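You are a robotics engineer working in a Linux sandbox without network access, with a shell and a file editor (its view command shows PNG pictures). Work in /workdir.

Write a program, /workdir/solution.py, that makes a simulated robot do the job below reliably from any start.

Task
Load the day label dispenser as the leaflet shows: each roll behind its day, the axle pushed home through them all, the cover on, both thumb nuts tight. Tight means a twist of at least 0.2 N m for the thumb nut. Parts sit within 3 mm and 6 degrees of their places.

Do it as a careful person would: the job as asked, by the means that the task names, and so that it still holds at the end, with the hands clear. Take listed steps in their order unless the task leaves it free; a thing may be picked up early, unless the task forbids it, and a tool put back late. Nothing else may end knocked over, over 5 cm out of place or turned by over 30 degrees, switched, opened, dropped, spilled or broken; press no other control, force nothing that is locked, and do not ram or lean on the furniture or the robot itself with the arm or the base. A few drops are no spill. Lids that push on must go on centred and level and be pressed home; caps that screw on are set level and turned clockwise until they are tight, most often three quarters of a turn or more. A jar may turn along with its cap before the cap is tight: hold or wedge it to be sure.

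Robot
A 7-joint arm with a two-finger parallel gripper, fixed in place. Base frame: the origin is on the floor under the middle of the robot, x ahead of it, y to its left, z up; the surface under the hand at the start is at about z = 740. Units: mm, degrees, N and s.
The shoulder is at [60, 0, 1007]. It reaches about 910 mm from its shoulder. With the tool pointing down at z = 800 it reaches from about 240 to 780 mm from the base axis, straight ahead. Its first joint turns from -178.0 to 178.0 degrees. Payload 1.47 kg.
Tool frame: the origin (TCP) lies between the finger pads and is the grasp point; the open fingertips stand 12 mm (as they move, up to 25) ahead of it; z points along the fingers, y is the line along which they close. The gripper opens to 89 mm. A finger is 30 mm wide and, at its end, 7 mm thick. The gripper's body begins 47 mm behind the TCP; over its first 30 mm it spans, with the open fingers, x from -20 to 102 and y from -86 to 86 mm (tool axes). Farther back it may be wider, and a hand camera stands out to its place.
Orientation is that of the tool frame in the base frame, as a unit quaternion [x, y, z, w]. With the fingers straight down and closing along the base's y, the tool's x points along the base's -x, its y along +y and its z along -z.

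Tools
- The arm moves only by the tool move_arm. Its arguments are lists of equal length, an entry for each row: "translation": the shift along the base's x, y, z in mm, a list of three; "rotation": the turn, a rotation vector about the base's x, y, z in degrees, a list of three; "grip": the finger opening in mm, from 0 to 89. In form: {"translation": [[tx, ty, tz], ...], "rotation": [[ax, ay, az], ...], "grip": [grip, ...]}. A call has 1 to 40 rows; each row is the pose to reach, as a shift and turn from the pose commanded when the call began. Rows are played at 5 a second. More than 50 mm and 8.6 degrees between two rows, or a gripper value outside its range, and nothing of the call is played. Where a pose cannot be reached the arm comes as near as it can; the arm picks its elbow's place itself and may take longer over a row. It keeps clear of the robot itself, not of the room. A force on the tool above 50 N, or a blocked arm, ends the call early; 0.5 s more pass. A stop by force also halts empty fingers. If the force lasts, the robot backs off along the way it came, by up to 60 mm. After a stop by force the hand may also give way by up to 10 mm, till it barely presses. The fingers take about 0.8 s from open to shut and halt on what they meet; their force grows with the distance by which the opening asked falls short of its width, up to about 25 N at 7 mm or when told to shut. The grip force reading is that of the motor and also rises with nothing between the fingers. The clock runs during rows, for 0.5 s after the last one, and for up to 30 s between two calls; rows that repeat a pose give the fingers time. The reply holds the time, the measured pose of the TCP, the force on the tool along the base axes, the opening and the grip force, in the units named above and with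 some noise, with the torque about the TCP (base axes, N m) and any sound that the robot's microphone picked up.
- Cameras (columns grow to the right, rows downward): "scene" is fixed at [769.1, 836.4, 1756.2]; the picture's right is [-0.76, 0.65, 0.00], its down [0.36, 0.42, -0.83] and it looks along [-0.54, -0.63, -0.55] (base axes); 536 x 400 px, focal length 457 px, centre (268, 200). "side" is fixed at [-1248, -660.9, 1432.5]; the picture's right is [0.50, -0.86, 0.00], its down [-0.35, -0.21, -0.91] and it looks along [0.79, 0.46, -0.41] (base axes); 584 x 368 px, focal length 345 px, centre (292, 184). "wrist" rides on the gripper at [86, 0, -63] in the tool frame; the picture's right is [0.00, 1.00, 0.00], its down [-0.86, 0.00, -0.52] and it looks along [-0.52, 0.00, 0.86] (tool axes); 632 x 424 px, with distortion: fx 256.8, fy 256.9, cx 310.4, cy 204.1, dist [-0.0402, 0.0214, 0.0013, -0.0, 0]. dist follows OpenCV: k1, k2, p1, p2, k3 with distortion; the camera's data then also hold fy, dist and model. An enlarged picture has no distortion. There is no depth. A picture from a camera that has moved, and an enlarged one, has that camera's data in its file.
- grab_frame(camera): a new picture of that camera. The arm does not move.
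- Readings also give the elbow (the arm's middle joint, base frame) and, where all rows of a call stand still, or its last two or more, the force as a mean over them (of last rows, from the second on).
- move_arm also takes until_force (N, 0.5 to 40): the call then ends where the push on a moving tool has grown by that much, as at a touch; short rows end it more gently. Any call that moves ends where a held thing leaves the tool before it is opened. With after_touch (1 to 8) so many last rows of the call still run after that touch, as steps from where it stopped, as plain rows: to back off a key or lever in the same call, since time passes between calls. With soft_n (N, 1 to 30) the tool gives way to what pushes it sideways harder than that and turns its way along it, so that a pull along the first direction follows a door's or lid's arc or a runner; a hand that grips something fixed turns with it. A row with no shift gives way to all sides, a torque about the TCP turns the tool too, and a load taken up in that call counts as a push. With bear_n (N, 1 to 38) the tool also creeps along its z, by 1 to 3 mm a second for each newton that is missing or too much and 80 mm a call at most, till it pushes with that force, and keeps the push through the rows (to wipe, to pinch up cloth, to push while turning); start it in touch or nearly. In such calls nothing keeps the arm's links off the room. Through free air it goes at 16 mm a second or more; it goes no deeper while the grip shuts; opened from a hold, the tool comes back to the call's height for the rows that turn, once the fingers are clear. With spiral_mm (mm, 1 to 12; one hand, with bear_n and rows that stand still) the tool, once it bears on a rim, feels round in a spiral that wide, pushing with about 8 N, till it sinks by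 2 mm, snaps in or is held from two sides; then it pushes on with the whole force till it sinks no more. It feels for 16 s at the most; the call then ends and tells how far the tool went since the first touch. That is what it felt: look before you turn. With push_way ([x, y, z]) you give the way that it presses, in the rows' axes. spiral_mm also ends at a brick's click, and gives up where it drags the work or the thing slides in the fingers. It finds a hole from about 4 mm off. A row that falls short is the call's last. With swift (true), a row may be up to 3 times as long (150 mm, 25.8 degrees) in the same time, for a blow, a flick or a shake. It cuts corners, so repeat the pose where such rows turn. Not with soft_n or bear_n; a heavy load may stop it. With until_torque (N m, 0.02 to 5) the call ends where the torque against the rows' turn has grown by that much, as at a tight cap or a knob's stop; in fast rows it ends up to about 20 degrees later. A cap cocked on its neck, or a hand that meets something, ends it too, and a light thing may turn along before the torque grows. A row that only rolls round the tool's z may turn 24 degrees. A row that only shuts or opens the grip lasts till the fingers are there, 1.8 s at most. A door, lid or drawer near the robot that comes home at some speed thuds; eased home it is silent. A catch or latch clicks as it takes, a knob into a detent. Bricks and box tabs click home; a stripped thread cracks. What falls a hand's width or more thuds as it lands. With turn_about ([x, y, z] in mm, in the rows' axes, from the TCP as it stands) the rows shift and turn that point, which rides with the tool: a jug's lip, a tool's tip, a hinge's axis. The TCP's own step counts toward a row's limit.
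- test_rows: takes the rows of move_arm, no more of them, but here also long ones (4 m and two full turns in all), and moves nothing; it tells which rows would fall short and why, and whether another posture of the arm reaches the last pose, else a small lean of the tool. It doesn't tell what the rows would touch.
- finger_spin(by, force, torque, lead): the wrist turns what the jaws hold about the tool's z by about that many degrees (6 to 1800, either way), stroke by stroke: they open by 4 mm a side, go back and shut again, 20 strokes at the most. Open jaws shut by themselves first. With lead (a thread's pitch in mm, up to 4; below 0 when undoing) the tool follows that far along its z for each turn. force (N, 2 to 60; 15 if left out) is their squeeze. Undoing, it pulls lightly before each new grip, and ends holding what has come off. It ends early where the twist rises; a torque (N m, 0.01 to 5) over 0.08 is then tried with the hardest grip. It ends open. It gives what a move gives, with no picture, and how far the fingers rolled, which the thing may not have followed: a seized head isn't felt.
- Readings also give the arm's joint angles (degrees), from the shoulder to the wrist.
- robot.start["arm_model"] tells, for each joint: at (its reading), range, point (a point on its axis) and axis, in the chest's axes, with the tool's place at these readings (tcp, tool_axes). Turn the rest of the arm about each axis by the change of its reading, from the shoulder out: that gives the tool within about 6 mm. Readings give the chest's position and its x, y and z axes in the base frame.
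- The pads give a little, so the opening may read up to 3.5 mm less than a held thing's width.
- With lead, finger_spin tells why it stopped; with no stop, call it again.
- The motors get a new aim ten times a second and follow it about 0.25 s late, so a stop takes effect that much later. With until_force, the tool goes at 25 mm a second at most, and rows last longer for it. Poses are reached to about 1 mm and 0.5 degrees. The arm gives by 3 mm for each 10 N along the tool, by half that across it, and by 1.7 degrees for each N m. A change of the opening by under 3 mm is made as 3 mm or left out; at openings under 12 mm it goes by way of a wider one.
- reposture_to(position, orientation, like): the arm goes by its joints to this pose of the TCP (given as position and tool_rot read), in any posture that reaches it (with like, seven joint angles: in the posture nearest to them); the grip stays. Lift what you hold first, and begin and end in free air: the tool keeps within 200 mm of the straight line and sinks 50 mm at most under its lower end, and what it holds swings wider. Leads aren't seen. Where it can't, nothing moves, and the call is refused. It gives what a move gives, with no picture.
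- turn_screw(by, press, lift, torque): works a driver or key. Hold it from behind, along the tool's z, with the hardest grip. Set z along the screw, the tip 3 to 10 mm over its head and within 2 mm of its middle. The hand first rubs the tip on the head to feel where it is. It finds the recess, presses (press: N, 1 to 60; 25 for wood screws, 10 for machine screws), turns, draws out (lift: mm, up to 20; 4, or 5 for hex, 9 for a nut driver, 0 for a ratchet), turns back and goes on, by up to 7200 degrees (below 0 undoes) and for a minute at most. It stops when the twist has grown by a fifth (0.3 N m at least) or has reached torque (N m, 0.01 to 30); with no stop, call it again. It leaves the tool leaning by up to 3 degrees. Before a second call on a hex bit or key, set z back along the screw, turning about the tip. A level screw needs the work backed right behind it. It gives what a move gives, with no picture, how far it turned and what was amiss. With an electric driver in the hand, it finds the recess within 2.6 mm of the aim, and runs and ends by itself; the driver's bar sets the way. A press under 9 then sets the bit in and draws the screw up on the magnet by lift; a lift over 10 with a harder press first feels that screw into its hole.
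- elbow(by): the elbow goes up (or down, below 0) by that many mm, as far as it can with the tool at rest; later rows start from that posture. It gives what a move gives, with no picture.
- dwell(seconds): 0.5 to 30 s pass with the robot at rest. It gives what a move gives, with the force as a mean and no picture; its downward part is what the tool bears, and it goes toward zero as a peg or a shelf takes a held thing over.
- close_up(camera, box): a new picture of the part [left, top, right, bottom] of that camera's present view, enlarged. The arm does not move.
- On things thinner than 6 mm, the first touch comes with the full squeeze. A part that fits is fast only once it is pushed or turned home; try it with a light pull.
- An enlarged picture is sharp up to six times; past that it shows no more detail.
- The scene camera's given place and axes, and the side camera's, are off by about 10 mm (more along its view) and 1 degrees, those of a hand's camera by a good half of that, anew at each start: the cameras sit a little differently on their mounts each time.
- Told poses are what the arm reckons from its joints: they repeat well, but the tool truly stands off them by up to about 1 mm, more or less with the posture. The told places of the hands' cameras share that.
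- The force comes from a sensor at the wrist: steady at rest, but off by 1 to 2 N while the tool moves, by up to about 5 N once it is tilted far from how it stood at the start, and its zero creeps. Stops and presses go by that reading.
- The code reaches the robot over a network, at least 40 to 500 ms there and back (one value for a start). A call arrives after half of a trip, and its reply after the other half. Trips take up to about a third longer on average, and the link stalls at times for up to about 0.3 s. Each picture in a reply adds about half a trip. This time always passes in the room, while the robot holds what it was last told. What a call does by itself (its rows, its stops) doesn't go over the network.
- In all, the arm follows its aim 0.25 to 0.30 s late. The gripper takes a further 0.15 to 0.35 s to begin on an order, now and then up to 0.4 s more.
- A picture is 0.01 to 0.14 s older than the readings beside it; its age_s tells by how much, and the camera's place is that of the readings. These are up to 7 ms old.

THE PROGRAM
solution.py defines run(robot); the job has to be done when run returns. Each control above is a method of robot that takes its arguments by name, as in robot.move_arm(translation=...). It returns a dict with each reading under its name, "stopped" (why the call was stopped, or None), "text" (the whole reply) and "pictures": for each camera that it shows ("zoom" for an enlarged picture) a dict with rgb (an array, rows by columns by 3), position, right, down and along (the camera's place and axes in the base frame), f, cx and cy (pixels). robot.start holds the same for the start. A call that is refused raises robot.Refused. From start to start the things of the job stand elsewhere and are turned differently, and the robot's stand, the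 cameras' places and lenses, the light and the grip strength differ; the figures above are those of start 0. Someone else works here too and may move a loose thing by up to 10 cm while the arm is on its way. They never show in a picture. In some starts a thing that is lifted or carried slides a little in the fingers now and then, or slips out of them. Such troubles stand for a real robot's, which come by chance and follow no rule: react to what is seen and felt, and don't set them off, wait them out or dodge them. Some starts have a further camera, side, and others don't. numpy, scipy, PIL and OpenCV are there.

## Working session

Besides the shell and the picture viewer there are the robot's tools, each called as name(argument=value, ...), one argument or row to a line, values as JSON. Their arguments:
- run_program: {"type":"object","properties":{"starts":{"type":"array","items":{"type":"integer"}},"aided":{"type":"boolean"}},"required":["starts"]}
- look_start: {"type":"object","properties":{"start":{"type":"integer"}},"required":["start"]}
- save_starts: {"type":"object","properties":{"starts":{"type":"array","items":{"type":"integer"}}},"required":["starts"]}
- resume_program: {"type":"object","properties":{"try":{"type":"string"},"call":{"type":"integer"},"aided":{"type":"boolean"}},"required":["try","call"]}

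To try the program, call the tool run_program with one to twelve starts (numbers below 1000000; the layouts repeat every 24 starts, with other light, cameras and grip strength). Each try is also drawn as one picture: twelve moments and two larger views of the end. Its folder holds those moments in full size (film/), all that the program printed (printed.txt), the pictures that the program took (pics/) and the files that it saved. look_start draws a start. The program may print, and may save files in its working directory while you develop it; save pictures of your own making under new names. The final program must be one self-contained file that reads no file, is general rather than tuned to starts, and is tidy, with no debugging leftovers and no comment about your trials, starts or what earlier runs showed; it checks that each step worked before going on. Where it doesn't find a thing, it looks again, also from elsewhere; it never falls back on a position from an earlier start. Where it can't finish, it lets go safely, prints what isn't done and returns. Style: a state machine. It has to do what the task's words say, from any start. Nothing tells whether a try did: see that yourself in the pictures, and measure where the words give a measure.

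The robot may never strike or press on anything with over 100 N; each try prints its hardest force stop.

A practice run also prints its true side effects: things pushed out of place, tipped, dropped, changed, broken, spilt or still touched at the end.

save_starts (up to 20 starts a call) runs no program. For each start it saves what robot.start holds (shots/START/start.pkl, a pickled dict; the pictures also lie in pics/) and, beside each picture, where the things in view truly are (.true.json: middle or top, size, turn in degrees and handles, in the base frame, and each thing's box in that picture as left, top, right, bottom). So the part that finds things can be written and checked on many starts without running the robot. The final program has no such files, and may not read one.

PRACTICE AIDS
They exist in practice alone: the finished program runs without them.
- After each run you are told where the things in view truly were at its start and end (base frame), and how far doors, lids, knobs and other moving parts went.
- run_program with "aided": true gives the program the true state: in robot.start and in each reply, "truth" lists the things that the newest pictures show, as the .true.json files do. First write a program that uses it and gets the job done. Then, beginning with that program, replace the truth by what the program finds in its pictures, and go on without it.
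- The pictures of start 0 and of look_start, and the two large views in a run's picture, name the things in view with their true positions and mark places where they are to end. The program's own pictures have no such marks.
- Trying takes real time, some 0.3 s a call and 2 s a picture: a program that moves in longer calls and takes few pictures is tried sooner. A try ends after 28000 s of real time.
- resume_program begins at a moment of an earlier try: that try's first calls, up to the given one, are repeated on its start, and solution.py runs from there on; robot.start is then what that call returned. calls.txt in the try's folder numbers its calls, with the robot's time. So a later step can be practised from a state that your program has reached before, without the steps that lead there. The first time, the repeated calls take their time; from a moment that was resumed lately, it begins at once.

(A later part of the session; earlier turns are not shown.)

View /workdir/runs/061_start113/film.png

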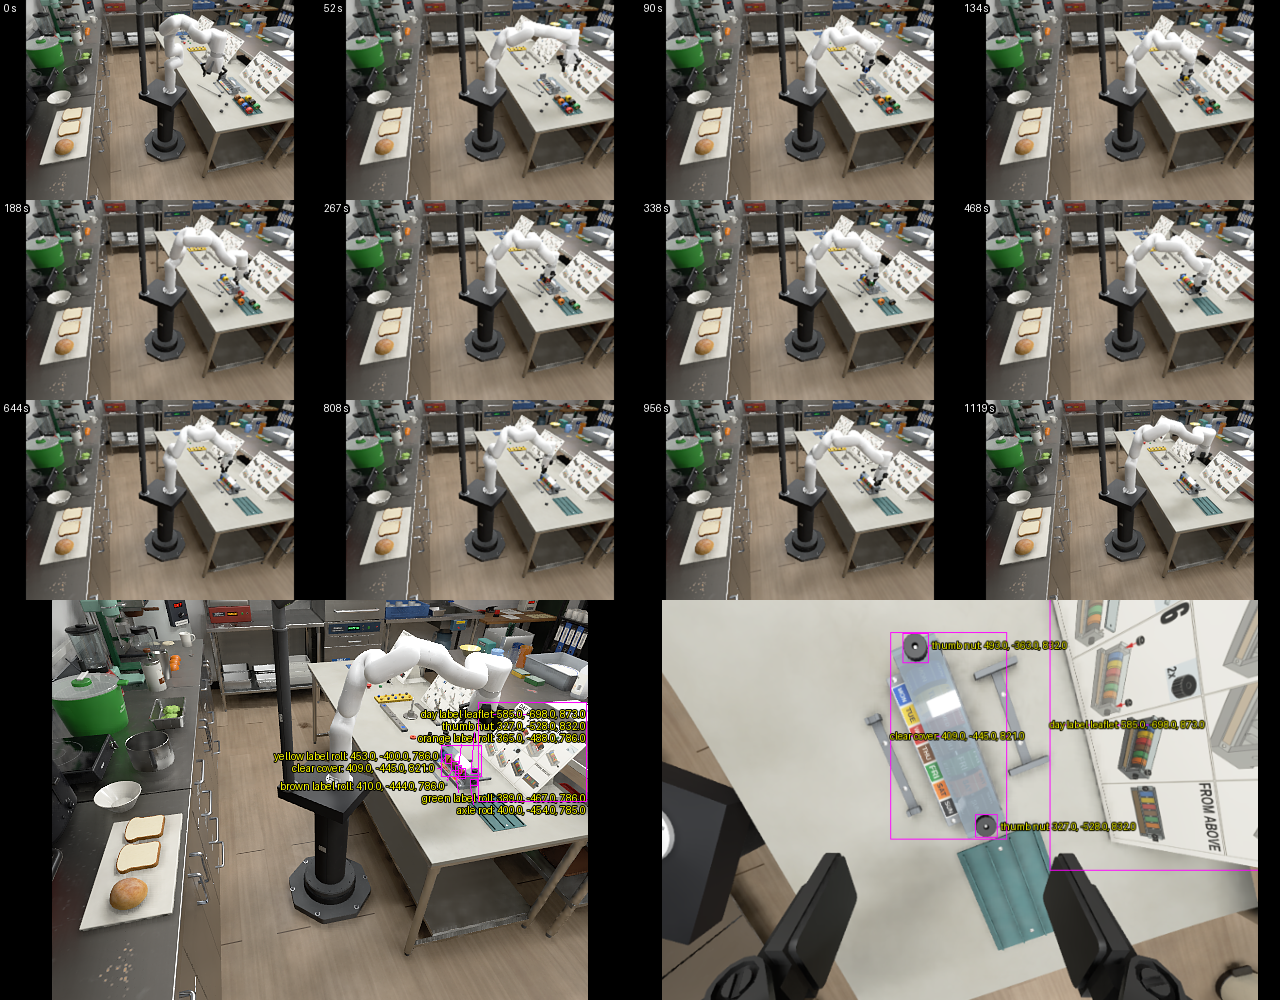

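run_program(
  starts=[124,125,126,127,128,129,130,131,132,133,134,135],
  aided=false,
)

```text
start 124: the program ran to its end; ended at 1079 s after 426 calls; force stops 0; side effects: none; picture: runs/062_start124/film.png
truly, at the start (base frame, mm): blue label roll middle [570.0, -243.0, 770.0], turned 0.0 degrees; yellow label roll middle [656.0, -159.0, 770.0], turned 0.0 degrees; red label roll middle [570.0, -299.0, 770.0], turned 0.0 degrees; brown label roll middle [570.0, -131.0, 770.0], turned 0.0 degrees; green label roll middle [656.0, -271.0, 770.0], turned 0.0 degrees; orange label roll middle [570.0, -187.0, 770.0], turned 0.0 degrees; black label roll middle [656.0, -215.0, 770.0], turned 0.0 degrees; axle rod middle [504.0, 65.0, 757.0], turned -90.0 degrees; clear cover middle [700.0, 147.0, 755.0], turned -85.0 degrees; thumb nut middle [411.0, -29.0, 748.0], turned -139.0 degrees; thumb nut middle [452.0, -136.0, 748.0], turned 109.0 degrees
truly, at the end (base frame, mm): blue label roll middle [607.0, 168.0, 786.0], turned 0.0 degrees; yellow label roll middle [605.0, 137.0, 786.0], turned 0.0 degrees; red label roll middle [603.0, 105.0, 786.0], turned 0.0 degrees; brown label roll middle [603.0, 75.0, 786.0], turned 0.0 degrees; green label roll middle [603.0, 44.0, 786.0], turned 0.0 degrees; orange label roll middle [603.0, 12.0, 786.0], turned 0.0 degrees; black label roll middle [603.0, -17.0, 786.0], turned 0.0 degrees; axle rod middle [605.0, 62.0, 785.0], turned -90.0 degrees; clear cover middle [605.0, 75.0, 821.0], turned -90.0 degrees; thumb nut middle [605.0, -42.0, 832.0], turned -172.0 degrees; thumb nut middle [605.0, 192.0, 832.0], turned 119.0 degrees; day label leaflet middle [876.0, -80.0, 873.0],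 turned -85.0 degrees
The MON nut holds a twist of 0.30 N m.
The SUN nut holds a twist of 0.27 N m.
The dispenser is loaded.

start 125: the program ran to its end; ended at 1063 s after 449 calls; force stops 0; side effects: none; picture: runs/062_start125/film.png
truly, at the start (base frame, mm): blue label roll middle [161.0, -646.0, 770.0], turned -45.0 degrees; yellow label roll middle [281.0, -647.0, 770.0], turned -45.0 degrees; red label roll middle [121.0, -685.0, 770.0], turned -45.0 degrees; brown label roll middle [240.0, -567.0, 770.0], turned -45.0 degrees; green label roll middle [202.0, -726.0, 770.0], turned -45.0 degrees; orange label roll middle [200.0, -606.0, 770.0], turned -45.0 degrees; black label roll middle [242.0, -687.0, 770.0], turned -45.0 degrees; axle rod middle [300.0, -226.0, 748.0], turned -71.0 degrees; clear cover middle [551.0, -414.0, 752.0], turned -128.0 degrees; thumb nut middle [149.0, -499.0, 748.0], turned -159.0 degrees; thumb nut middle [78.0, -441.0, 748.0], turned -156.0 degrees
truly, at the end (base frame, mm): blue label roll middle [475.0, -378.0, 786.0], turned -45.0 degrees; yellow label roll middle [453.0, -401.0, 786.0], turned -45.0 degrees; red label roll middle [432.0, -423.0, 786.0], turned -45.0 degrees; brown label roll middle [409.0, -444.0, 786.0], turned -45.0 degrees; green label roll middle [389.0, -469.0, 786.0], turned 135.0 degrees; orange label roll middle [365.0, -489.0, 786.0], turned -45.0 degrees; black label roll middle [343.0, -510.0, 786.0], turned -45.0 degrees; axle rod middle [401.0, -455.0, 785.0], turned -135.0 degrees; clear cover middle [411.0, -445.0, 821.0], turned -135.0 degrees; thumb nut middle [493.0, -363.0, 832.0], turned -154.0 degrees; thumb nut middle [327.0, -528.0,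 832.0], turned -168.0 degrees; day label leaflet middle [583.0, -687.0, 873.0], turned -134.0 degrees
Setback: the hand was stopped: stopped in row 5: the held thing left the tool; the commanded pose is now the measured one.
Setback: the hand was stopped: stopped in row 6: the held thing left the tool; the commanded pose is now the measured one.
The MON nut holds a twist of 0.35 N m.
The SUN nut holds a twist of 0.39 N m.
The dispenser is loaded.

start 126: the program ran to its end; ended at 1225 s after 539 calls; force stops 0; side effects: none; picture: runs/062_start126/film.png
truly, at the start (base frame, mm): blue label roll middle [457.0, 179.0, 770.0], turned -90.0 degrees; yellow label roll middle [541.0, 93.0, 770.0], turned -90.0 degrees; red label roll middle [401.0, 179.0, 770.0], turned -90.0 degrees; brown label roll middle [569.0, 179.0, 770.0], turned -90.0 degrees; green label roll middle [429.0, 93.0, 770.0], turned -90.0 degrees; orange label roll middle [513.0, 179.0, 770.0], turned -90.0 degrees; black label roll middle [485.0, 93.0, 770.0], turned -90.0 degrees; axle rod middle [678.0, 315.0, 748.0], turned 173.0 degrees; clear cover middle [756.0, 41.0, 755.0], turned 179.0 degrees; thumb nut middle [511.0, 268.0, 748.0], turned -171.0 degrees; thumb nut middle [486.0, 362.0, 748.0], turned 174.0 degrees; day label leaflet middle [665.0, -143.0, 873.0], turned -177.0 degrees; probe thermometer middle [550.0, -638.0, 909.0], turned 180.0 degrees
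truly, at the end (base frame, mm): blue label roll middle [868.0, 143.0, 786.0], turned 90.0 degrees; yellow label roll middle [838.0, 146.0, 786.0], turned -90.0 degrees; red label roll middle [807.0, 145.0, 785.0], turned -90.0 degrees; brown label roll middle [775.0, 146.0, 786.0], turned -90.0 degrees; green label roll middle [744.0, 146.0, 786.0], turned -90.0 degrees; orange label roll middle [713.0, 146.0, 786.0], turned -90.0 degrees; black label roll middle [683.0, 146.0, 786.0], turned -90.0 degrees; axle rod middle [762.0, 145.0, 785.0], turned 180.0 degrees; clear cover middle [775.0, 146.0, 821.0], turned 180.0 degrees; thumb nut middle [892.0, 145.0, 832.0], turned 138.0 degrees; thumb nut middle [658.0, 145.0, 832.0], turned 117.0 degrees; day label leaflet middle [665.0, -143.0, 873.0], turned -177.0 degrees
Setback: the hand was stopped: stopped in row 5: the held thing left the tool; the commanded pose is now the measured one.
The MON nut holds a twist of 0.28 N m.
The SUN nut holds a twist of 0.29 N m.
The dispenser is loaded.

start 127: the program ran to its end; ended at 1014 s after 416 calls; force stops 0; side effects: none; picture: runs/062_start127/film.png
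truly, at the start (base frame, mm): blue label roll middle [570.0, -243.0, 770.0], turned 0.0 degrees; yellow label roll middle [656.0, -159.0, 770.0], turned 0.0 degrees; red label roll middle [570.0, -299.0, 770.0], turned 0.0 degrees; brown label roll middle [570.0, -131.0, 770.0], turned 0.0 degrees; green label roll middle [656.0, -271.0, 770.0], turned 0.0 degrees; orange label roll middle [570.0, -187.0, 770.0], turned 0.0 degrees; black label roll middle [656.0, -215.0, 770.0], turned 0.0 degrees; axle rod middle [429.0, 25.0, 748.0], turned 128.0 degrees; clear cover middle [707.0, 75.0, 755.0], turned -90.0 degrees; thumb nut middle [388.0, -124.0, 748.0], turned -84.0 degrees; thumb nut middle [499.0, -236.0, 748.0], turned -75.0 degrees
truly, at the end (base frame, mm): blue label roll middle [603.0, 168.0, 786.0], turned 0.0 degrees; yellow label roll middle [603.0, 137.0, 786.0], turned 0.0 degrees; red label roll middle [603.0, 106.0, 786.0], turned 0.0 degrees; brown label roll middle [605.0, 75.0, 785.0], turned 0.0 degrees; green label roll middle [603.0, 44.0, 786.0], turned 0.0 degrees; orange label roll middle [603.0, 13.0, 786.0], turned 0.0 degrees; black label roll middle [603.0, -18.0, 786.0], turned 0.0 degrees; axle rod middle [604.0, 62.0, 785.0], turned -90.0 degrees; clear cover middle [605.0, 76.0, 821.0], turned -90.0 degrees; thumb nut middle [605.0, -42.0, 832.0], turned -100.0 degrees; thumb nut middle [605.0, 192.0, 832.0], turned -54.0 degrees; day label leaflet middle [881.0, -53.0, 873.0], turned -85.0 degrees
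Setback: the hand was stopped: stopped in row 6: the held thing left the tool; the commanded pose is now the measured one.
The MON nut holds a twist of 0.30 N m.
The SUN nut holds a twist of 0.26 N m.
The dispenser is loaded.

start 128: the program ran to its end; ended at 1475 s after 769 calls; force stops 0; side effects: none; picture: runs/062_start128/film.png
truly, at the start (base frame, mm): blue label roll middle [570.0, -243.0, 770.0], turned 0.0 degrees; yellow label roll middle [656.0, -159.0, 770.0], turned 0.0 degrees; red label roll middle [570.0, -299.0, 770.0], turned 0.0 degrees; brown label roll middle [570.0, -131.0, 770.0], turned 0.0 degrees; green label roll middle [656.0, -271.0, 770.0], turned 0.0 degrees; orange label roll middle [570.0, -187.0, 770.0], turned 0.0 degrees; black label roll middle [656.0, -215.0, 770.0], turned 0.0 degrees; axle rod middle [478.0, 30.0, 749.0], turned -117.0 degrees; clear cover middle [727.0, 74.0, 755.0], turned -91.0 degrees; thumb nut middle [477.0, -153.0, 748.0], turned -107.0 degrees; thumb nut middle [415.0, -253.0, 748.0], turned -109.0 degrees
truly, at the end (base frame, mm): 
Setback: the arm was stopped on its way: stopped in row 10: the held thing left the tool; the commanded pose is now the measured one.
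Setback: the blue roll needs a better grip.
Setback: the hand was stopped: stopped in row 4: the held thing left the tool; the commanded pose is now the measured one.
Setback: the black roll has left the fingers.
Setback: the fingers did not close on the MON nut.
Setback: the MON nut is not on its stud.
Setback: the MON nut did not go down into its place.
Setback: the MON nut is no longer where it was.
Setback: the MON nut did not go down into its place.
Setback: the MON nut cannot be turned from here.
Setback: the MON nut cannot be turned from here.
Setback: the MON nut cannot be turned from here.
Setback: the MON nut cannot be turned from here.
Setback: the arm was stopped on its way: stopped in row 30: the held thing left the tool; the commanded pose is now the measured one.
Setback: the MON nut needs a better grip.
Not done: MON nut, SUN nut.

start 129: the program ran to its end; ended at 1129 s after 452 calls; force stops 0; side effects: none; picture: runs/062_start129/film.png
truly, at the start (base frame, mm): blue label roll middle [570.0, -343.0, 770.0], turned 0.0 degrees; yellow label roll middle [656.0, -259.0, 770.0], turned 0.0 degrees; red label roll middle [570.0, -399.0, 770.0], turned 0.0 degrees; brown label roll middle [570.0, -231.0, 770.0], turned 0.0 degrees; green label roll middle [656.0, -371.0, 770.0], turned 0.0 degrees; orange label roll middle [570.0, -287.0, 770.0], turned 0.0 degrees; black label roll middle [656.0, -315.0, 770.0], turned 0.0 degrees; axle rod middle [504.0, -35.0, 757.0], turned -90.0 degrees; clear cover middle [694.0, 14.0, 755.0], turned -89.0 degrees; thumb nut middle [463.0, -247.0, 748.0], turned -142.0 degrees; thumb nut middle [498.0, -331.0, 748.0], turned -118.0 degrees; bearing ring middle [550.0, 340.0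, 745.0], turned -90.0 degrees
truly, at the end (base frame, mm): blue label roll middle [604.0, 68.0, 786.0], turned 0.0 degrees; yellow label roll middle [603.0, 36.0, 786.0], turned 0.0 degrees; red label roll middle [603.0, 5.0, 786.0], turned 0.0 degrees; brown label roll middle [603.0, -25.0, 786.0], turned 0.0 degrees; green label roll middle [604.0, -56.0, 786.0], turned 0.0 degrees; orange label roll middle [603.0, -88.0, 786.0], turned 0.0 degrees; black label roll middle [603.0, -118.0, 786.0], turned 0.0 degrees; axle rod middle [606.0, -38.0, 785.0], turned -90.0 degrees; clear cover middle [606.0, -26.0, 821.0], turned -90.0 degrees; thumb nut middle [605.0, 92.0, 832.0], turned -133.0 degrees; thumb nut middle [605.0, -142.0, 832.0], turned -128.0 degrees; day label leaflet middle [869.0, -56.0, 873.0], turned -87.0 degrees
The MON nut holds a twist of 0.28 N m.
The SUN nut holds a twist of 0.31 N m.
The dispenser is loaded.

start 130: the program ran to its end; ended at 1068 s after 386 calls; force stops 0; side effects: none; picture: runs/062_start130/film.png
truly, at the start (base frame, mm): blue label roll middle [570.0, -343.0, 770.0], turned 0.0 degrees; yellow label roll middle [656.0, -259.0, 770.0], turned 0.0 degrees; red label roll middle [570.0, -399.0, 770.0], turned 0.0 degrees; brown label roll middle [570.0, -231.0, 770.0], turned 0.0 degrees; green label roll middle [656.0, -371.0, 770.0], turned 0.0 degrees; orange label roll middle [570.0, -287.0, 770.0], turned 0.0 degrees; black label roll middle [656.0, -315.0, 770.0], turned 0.0 degrees; axle rod middle [466.0, -81.0, 748.0], turned -59.0 degrees; clear cover middle [707.0, -25.0, 755.0], turned -90.0 degrees; thumb nut middle [496.0, -246.0, 748.0], turned -110.0 degrees;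 thumb nut middle [502.0, -316.0, 748.0], turned -64.0 degrees
truly, at the end (base frame, mm): blue label roll middle [603.0, 68.0, 786.0], turned 0.0 degrees; yellow label roll middle [603.0, 37.0, 786.0], turned 0.0 degrees; red label roll middle [603.0, 6.0, 786.0], turned 0.0 degrees; brown label roll middle [604.0, -24.0, 786.0], turned 0.0 degrees; green label roll middle [603.0, -56.0, 786.0], turned 0.0 degrees; orange label roll middle [603.0, -87.0, 786.0], turned 0.0 degrees; black label roll middle [603.0, -118.0, 786.0], turned 0.0 degrees; axle rod middle [605.0, -38.0, 785.0], turned -90.0 degrees; clear cover middle [605.0, -26.0, 821.0], turned -90.0 degrees; thumb nut middle [605.0, 92.0, 832.0], turned -101.0 degrees; thumb nut middle [605.0, -142.0, 832.0], turned -75.0 degrees; day label leaflet middle [874.0, -30.0, 873.0], turned -84.0 degrees
The MON nut holds a twist of 0.30 N m.
The SUN nut holds a twist of 0.32 N m.
The dispenser is loaded.

start 131: the program ran to its end; ended at 1049 s after 434 calls; force stops 0; side effects: none; picture: runs/062_start131/film.png
truly, at the start (base frame, mm): blue label roll middle [570.0, -343.0, 770.0], turned 0.0 degrees; yellow label roll middle [656.0, -259.0, 770.0], turned 0.0 degrees; red label roll middle [570.0, -399.0, 770.0], turned 0.0 degrees; brown label roll middle [570.0, -231.0, 770.0], turned 0.0 degrees; green label roll middle [656.0, -371.0, 770.0], turned 0.0 degrees; orange label roll middle [570.0, -287.0, 770.0], turned 0.0 degrees; black label roll middle [656.0, -315.0, 770.0], turned 0.0 degrees; axle rod middle [378.0, -207.0, 748.0], turned 72.0 degrees; clear cover middle [695.0, 30.0, 755.0], turned -90.0 degrees; thumb nut middle [478.0, -204.0, 748.0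], turned -86.0 degrees; thumb nut middle [466.0, -347.0, 748.0], turned -118.0 degrees
truly, at the end (base frame, mm): blue label roll middle [603.0, 68.0, 786.0], turned 0.0 degrees; yellow label roll middle [603.0, 37.0, 786.0], turned 0.0 degrees; red label roll middle [603.0, 6.0, 786.0], turned 0.0 degrees; brown label roll middle [603.0, -25.0, 786.0], turned 0.0 degrees; green label roll middle [603.0, -56.0, 786.0], turned 0.0 degrees; orange label roll middle [603.0, -88.0, 786.0], turned 0.0 degrees; black label roll middle [603.0, -118.0, 786.0], turned 0.0 degrees; axle rod middle [604.0, -38.0, 785.0], turned -90.0 degrees; clear cover middle [605.0, -25.0, 821.0], turned -90.0 degrees; thumb nut middle [605.0, 92.0, 832.0], turned -92.0 degrees; thumb nut middle [605.0, -142.0, 832.0], turned -133.0 degrees; day label leaflet middle [880.0, -3.0, 873.0], turned -88.0 degrees
The MON nut holds a twist of 0.33 N m.
Setback: the fingers did not close on the SUN nut.
The SUN nut holds a twist of 0.29 N m.
The dispenser is loaded.

start 132: the program ran to its end; ended at 966 s after 379 calls; force stops 0; side effects: none; picture: runs/062_start132/film.png
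truly, at the start (base frame, mm): blue label roll middle [570.0, -243.0, 770.0], turned 0.0 degrees; yellow label roll middle [656.0, -159.0, 770.0], turned 0.0 degrees; red label roll middle [570.0, -299.0, 770.0], turned 0.0 degrees; brown label roll middle [570.0, -131.0, 770.0], turned 0.0 degrees; green label roll middle [656.0, -271.0, 770.0], turned 0.0 degrees; orange label roll middle [570.0, -187.0, 770.0], turned 0.0 degrees; black label roll middle [656.0, -215.0, 770.0], turned 0.0 degrees; axle rod middle [425.0, -100.0, 748.0], turned -104.0 degrees; clear cover middle [718.0, 42.0, 755.0], turned -92.0 degrees; thumb nut middle [506.0, -152.0, 748.0], turned -98.0 degrees; thumb nut middle [504.0, -216.0, 748.0], turned -87.0 degrees
truly, at the end (base frame, mm): blue label roll middle [603.0, 168.0, 786.0], turned 0.0 degrees; yellow label roll middle [603.0, 137.0, 786.0], turned 0.0 degrees; red label roll middle [603.0, 106.0, 786.0], turned 0.0 degrees; brown label roll middle [603.0, 74.0, 786.0], turned 0.0 degrees; green label roll middle [603.0, 44.0, 786.0], turned 0.0 degrees; orange label roll middle [603.0, 12.0, 786.0], turned 0.0 degrees; black label roll middle [603.0, -18.0, 786.0], turned 0.0 degrees; axle rod middle [605.0, 62.0, 785.0], turned -90.0 degrees; clear cover middle [605.0, 75.0, 821.0], turned -90.0 degrees; thumb nut middle [605.0, 192.0, 832.0], turned -92.0 degrees; thumb nut middle [605.0, -42.0, 832.0], turned -100.0 degrees; day label leaflet middle [895.0, 63.0, 873.0], turned -86.0 degrees
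The MON nut holds a twist of 0.39 N m.
The SUN nut holds a twist of 0.30 N m.
The dispenser is loaded.

start 133: the program ran to its end; ended at 1436 s after 665 calls; force stops 0; side effects: none; picture: runs/062_start133/film.png
truly, at the start (base frame, mm): blue label roll middle [457.0, 130.0, 770.0], turned -90.0 degrees; yellow label roll middle [541.0, 44.0, 770.0], turned -90.0 degrees; red label roll middle [401.0, 130.0, 770.0], turned -90.0 degrees; brown label roll middle [569.0, 130.0, 770.0], turned -90.0 degrees; green label roll middle [429.0, 44.0, 770.0], turned -90.0 degrees; orange label roll middle [513.0, 130.0, 770.0], turned -90.0 degrees; black label roll middle [485.0, 44.0, 770.0], turned -90.0 degrees; axle rod middle [695.0, 289.0, 748.0], turned -130.0 degrees; clear cover middle [777.0, 9.0, 755.0], turned 177.0 degrees; thumb nut middle [569.0, 206.0, 748.0], turned 146.0 degrees; thumb nut middle [504.0, 269.0, 748.0], turned -157.0 degrees; day label leaflet middle [650.0, -181.0, 873.0], turned -174.0 degrees
truly, at the end (base frame, mm): blue label roll middle [867.0, 95.0, 786.0], turned -90.0 degrees; yellow label roll middle [836.0, 94.0, 786.0], turned -90.0 degrees; red label roll middle [806.0, 97.0, 786.0], turned -90.0 degrees; brown label roll middle [774.0, 97.0, 786.0], turned -90.0 degrees; green label roll middle [744.0, 95.0, 786.0], turned -90.0 degrees; orange label roll middle [712.0, 96.0, 786.0], turned -90.0 degrees; black label roll middle [682.0, 94.0, 785.0], turned 90.0 degrees; axle rod middle [762.0, 96.0, 785.0], turned 180.0 degrees; clear cover middle [775.0, 95.0, 821.0], turned 180.0 degrees; thumb nut middle [892.0, 95.0, 832.0], turned 102.0 degrees; thumb nut middle [658.0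, 95.0, 832.0], turned 156.0 degrees; day label leaflet middle [650.0, -181.0, 873.0], turned -174.0 degrees
Setback: the arm was stopped on its way: stopped in row 4: the held thing left the tool; the commanded pose is now the measured one.
Setback: the arm was stopped on its way: stopped in row 1: the held thing left the tool; the commanded pose is now the measured one.
Setback: the axle has left the fingers.
Setback: the arm was stopped on its way: out of reach.
The MON nut holds a twist of 0.29 N m.
The SUN nut holds a twist of 0.27 N m.
The dispenser is loaded.

start 134: the program ran to its end; ended at 1205 s after 510 calls; force stops 0; side effects: none; picture: runs/062_start134/film.png
truly, at the start (base frame, mm): blue label roll middle [457.0, 179.0, 770.0], turned -90.0 degrees; yellow label roll middle [541.0, 93.0, 770.0], turned -90.0 degrees; red label roll middle [401.0, 179.0, 770.0], turned -90.0 degrees; brown label roll middle [569.0, 179.0, 770.0], turned -90.0 degrees; green label roll middle [429.0, 93.0, 770.0], turned -90.0 degrees; orange label roll middle [513.0, 179.0, 770.0], turned -90.0 degrees; black label roll middle [485.0, 93.0, 770.0], turned -90.0 degrees; axle rod middle [843.0, 323.0, 748.0], turned -19.0 degrees; clear cover middle [719.0, 9.0, 753.0], turned 177.0 degrees; thumb nut middle [544.0, 255.0, 748.0], turned -178.0 degrees; thumb nut middle [492.0, 287.0, 748.0], turned 168.0 degrees
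truly, at the end (base frame, mm): blue label roll middle [869.0, 143.0, 786.0], turned 90.0 degrees; yellow label roll middle [837.0, 146.0, 786.0], turned -90.0 degrees; red label roll middle [806.0, 146.0, 786.0], turned -90.0 degrees; brown label roll middle [776.0, 146.0, 786.0], turned -90.0 degrees; green label roll middle [745.0, 146.0, 786.0], turned -90.0 degrees; orange label roll middle [713.0, 146.0, 786.0], turned -90.0 degrees; black label roll middle [683.0, 146.0, 786.0], turned -90.0 degrees; axle rod middle [762.0, 145.0, 785.0], turned 180.0 degrees; clear cover middle [776.0, 146.0, 821.0], turned 180.0 degrees; thumb nut middle [892.0, 145.0, 832.0], turned -17.0 degrees; thumb nut middle [658.0, 145.0, 832.0], turned 93.0 degrees; day label leaflet middle [610.0, -149.0, 873.0], turned 179.0 degrees
Setback: the axle needs a better grip.
Setback: the fingers did not close on the MON nut.
The MON nut holds a twist of 0.39 N m.
The SUN nut holds a twist of 0.39 N m.
The dispenser is loaded.

start 135: the program ran to its end; ended at 1516 s after 692 calls; force stops 0; side effects: none; picture: runs/062_start135/film.png
truly, at the start (base frame, mm): blue label roll middle [457.0, 130.0, 770.0], turned -90.0 degrees; yellow label roll middle [541.0, 44.0, 770.0], turned -90.0 degrees; red label roll middle [401.0, 130.0, 770.0], turned -90.0 degrees; brown label roll middle [569.0, 130.0, 770.0], turned -90.0 degrees; green label roll middle [429.0, 44.0, 770.0], turned -90.0 degrees; orange label roll middle [513.0, 130.0, 770.0], turned -90.0 degrees; black label roll middle [485.0, 44.0, 770.0], turned -90.0 degrees; axle rod middle [650.0, 266.0, 748.0], turned -100.0 degrees; clear cover middle [741.0, 11.0, 755.0], turned 178.0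 degrees; thumb nut middle [583.0, 266.0, 748.0], turned -179.0 degrees; thumb nut middle [474.0, 210.0, 748.0], turned -28.0 degrees
truly, at the end (base frame, mm): blue label roll middle [869.0, 97.0, 786.0], turned -90.0 degrees; yellow label roll middle [837.0, 97.0, 786.0], turned -90.0 degrees; red label roll middle [806.0, 97.0, 786.0], turned -90.0 degrees; brown label roll middle [776.0, 95.0, 786.0], turned -90.0 degrees; green label roll middle [744.0, 96.0, 786.0], turned -90.0 degrees; orange label roll middle [713.0, 97.0, 786.0], turned -90.0 degrees; black label roll middle [682.0, 97.0, 786.0], turned -90.0 degrees; axle rod middle [463.0, 88.0, 750.0], turned 172.0 degrees; clear cover middle [741.0, 11.0, 755.0], turned 178.0 degrees; thumb nut middle [583.0, 266.0, 748.0], turned -179.0 degrees; thumb nut middle [474.0, 210.0, 748.0], turned -28.0 degrees
Setback: the brown roll did not go down into its place.
Setback: the arm was stopped on its way: stopped in row 19: the held thing left the tool; the commanded pose is now the measured one.
Setback: the axle cannot be reached where it lies.
Setback: the axle cannot be reached where it lies.
Setback: the axle cannot be reached where it lies.
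Setback: the axle cannot be reached where it lies.
Setback: the axle cannot be reached where it lies.
Setback: the axle cannot be reached where it lies.
Setback: the axle cannot be reached where it lies.
Setback: the axle cannot be reached where it lies.
Setback: the axle cannot be reached where it lies.
Setback: the axle cannot be reached where it lies.
Not done: axle, cover, MON nut, SUN nut.
```

View /workdir/runs/062_start128/film.png

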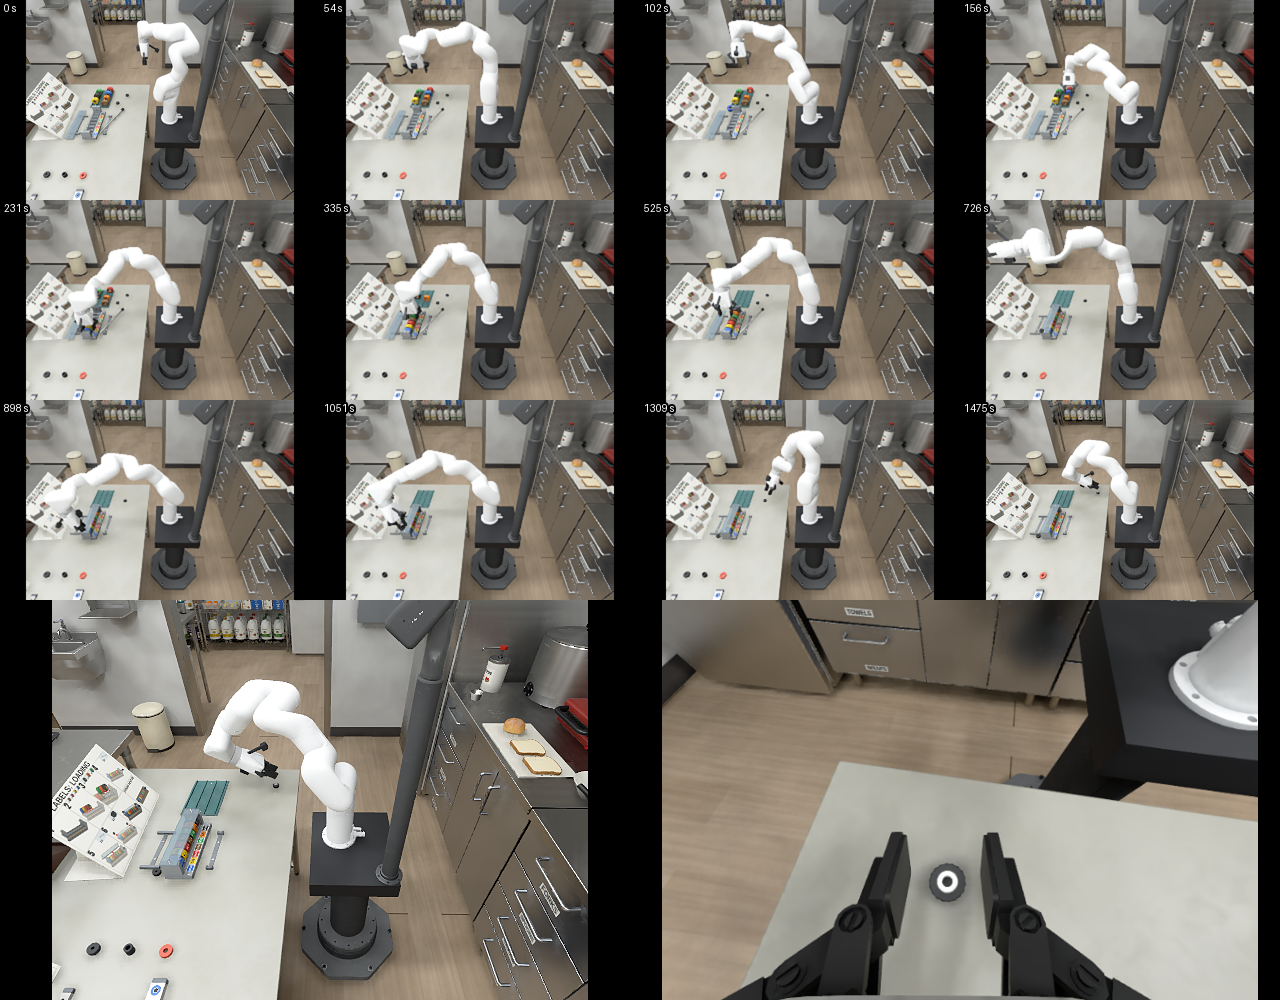

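View /workdir/runs/062_start135/film.png

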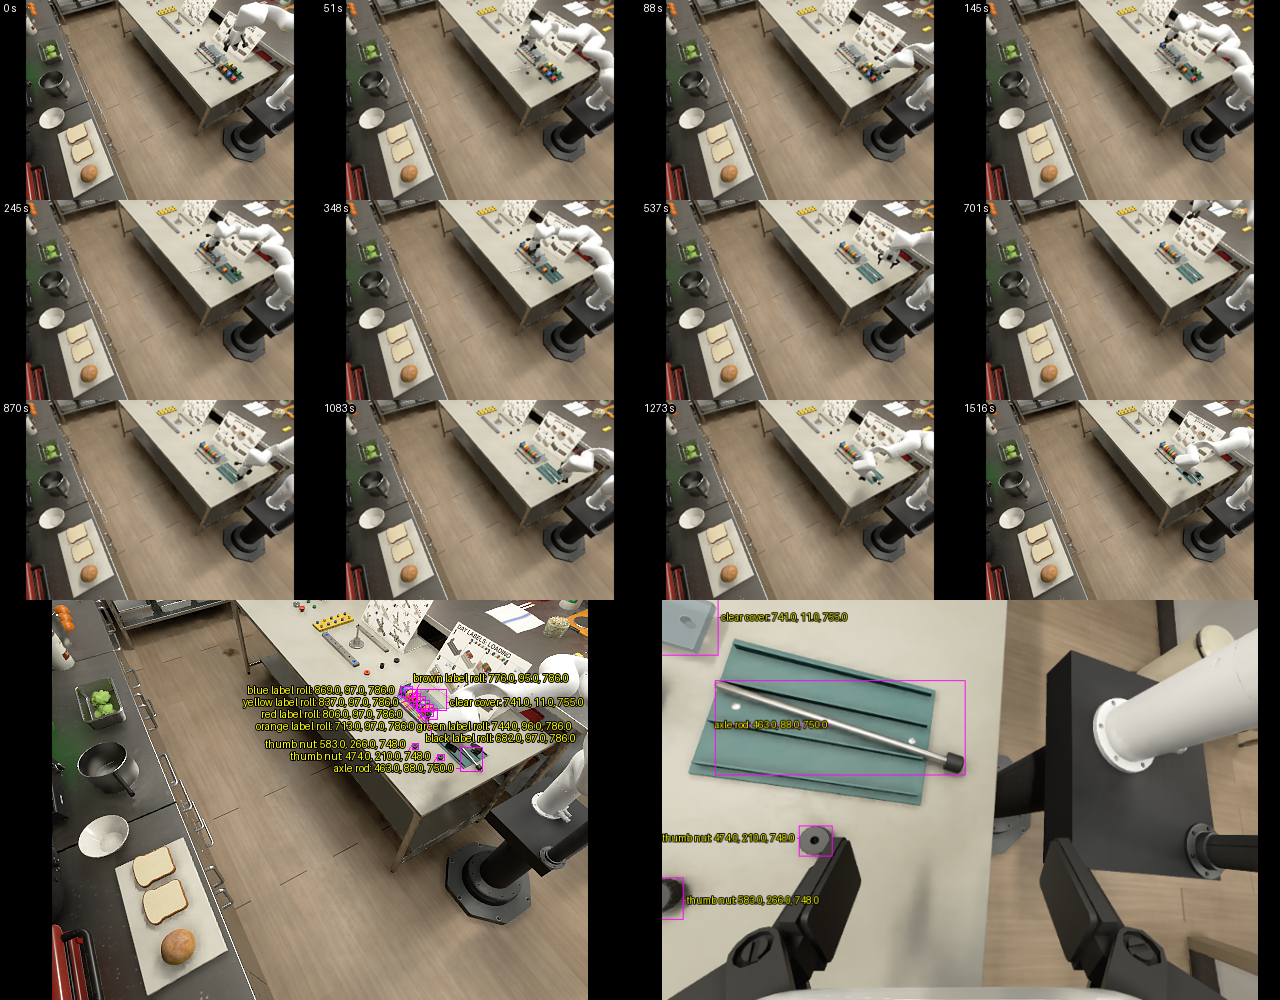

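```bash
cd /workdir && ls src tmp | head -100 && cat mk.sh && wc src/* && cat tmp/ed.py tmp/sheet.py
```

```text
src:
a_base.py
b_view.py
c_room.py
d_parts.py
d_spot.py
dev.py
e_grips.py
e_job.py
f_run.py
h.py
m.py
mc.py
md.py
mr.py
x1.py
x10.py
x11.py
x2.py
x3.py
x4.py
x5.py
x6.py
x7.py
x8.py
x9.py

tmp:
a.png
a.py
b.png
b_view_laden.py
ba.py
bo.pk
c.png
d_parts_laden.py
drops.py
e1.py
e2.py
e3.py
e4.py
ed.py
lay.py
ld.py
m0.png
m1.png
m2.png
m3.png
meas.py
mm.py
model0.pk
mont.py
names.py
o1.py
o1.txt
o2.py
o2.txt
o31a.txt
o31b.txt
r_new0.pk
r_new1.pk
r_old0.pk
r_old1.pk
rep.py
s.py
s2.py
sheet.py
slides.py
t1.py
t10.py
t11.py
t12.py
t13.py
t14.py
t15.py
t16.py
t17.py
t18.py
t19.py
t2.py
t20.py
t21.py
t22.py
t23.py
t24.py
t25.py
t26.py
t27.py
t28.py
t29.py
t3.py
t30.py
t31.py
t4.py
t40.py
t41.py
t42.py
t43.py
t44.py
t45.py
#!/bin/bash
cd /workdir/src; cat a_base.py b_view.py c_room.py d_*.py e_*.py f_run.py 2>/dev/null > ../solution.py
for f in "$@"; do cat $f.py >> ../solution.py; done
python3 -m py_compile ../solution.py
python3 /workdir/tmp/names.py
   349   1766  14153 src/a_base.py
   258   1532  12664 src/b_view.py
    78    514   3698 src/c_room.py
   349   2323  18872 src/d_parts.py
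   131    771   6574 src/d_spot.py
   141   1281  10163 src/dev.py
   179   1201   9055 src/e_grips.py
   765   4777  40092 src/e_job.py
     9     33    299 src/f_run.py
     6     31    309 src/h.py
    25    140   1266 src/m.py
     4     14    115 src/mc.py
    41    323   2815 src/md.py
     4     18    135 src/mr.py
    21    126   1173 src/x1.py
     7     29    296 src/x10.py
     6     27    257 src/x11.py
    59    332   2924 src/x2.py
    40    275   2288 src/x3.py
    19    109    961 src/x4.py
    45    296   2588 src/x5.py
     8     75    667 src/x6.py
    34    262   2018 src/x7.py
    18    184   1314 src/x8.py
    32    212   1717 src/x9.py
  2628  16651 136413 total
class F:
    def __init__(s,p): s.p='/workdir/src/'+p; s.s=open(s.p).read()
    def sub(s,a,b,cnt=1):
        assert s.s.count(a)>=1, a
        s.s=s.s.replace(a,b,cnt); s.save(); return s
    def between(s,a,b,new):
        i=s.s.index(a); j=s.s.index(b,i) if b else len(s.s)
        s.s=s.s[:i]+new+s.s[j:]; s.save(); return s
    def save(s): open(s.p,'w').write(s.s)
import sys,glob,cv2,numpy as np,os
d,a,b=sys.argv[1],int(sys.argv[2]),int(sys.argv[3])
fs=[f for f in sorted(glob.glob('/workdir/runs/%s/pics/*_zoom.png'%d)) if a<=int(os.path.basename(f)[:-9])<=b][:16]
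ims=[]
for f in fs:
    im=cv2.resize(cv2.imread(f),(316,212),interpolation=cv2.INTER_AREA); cv2.putText(im,os.path.basename(f)[:-9],(4,18),0,0.6,(0,0,255),2); ims.append(im)
while len(ims)%4: ims.append(0*ims[0])
cv2.imwrite('/workdir/tmp/a.png',np.vstack([np.hstack(ims[i:i+4]) for i in range(0,len(ims),4)]))
```

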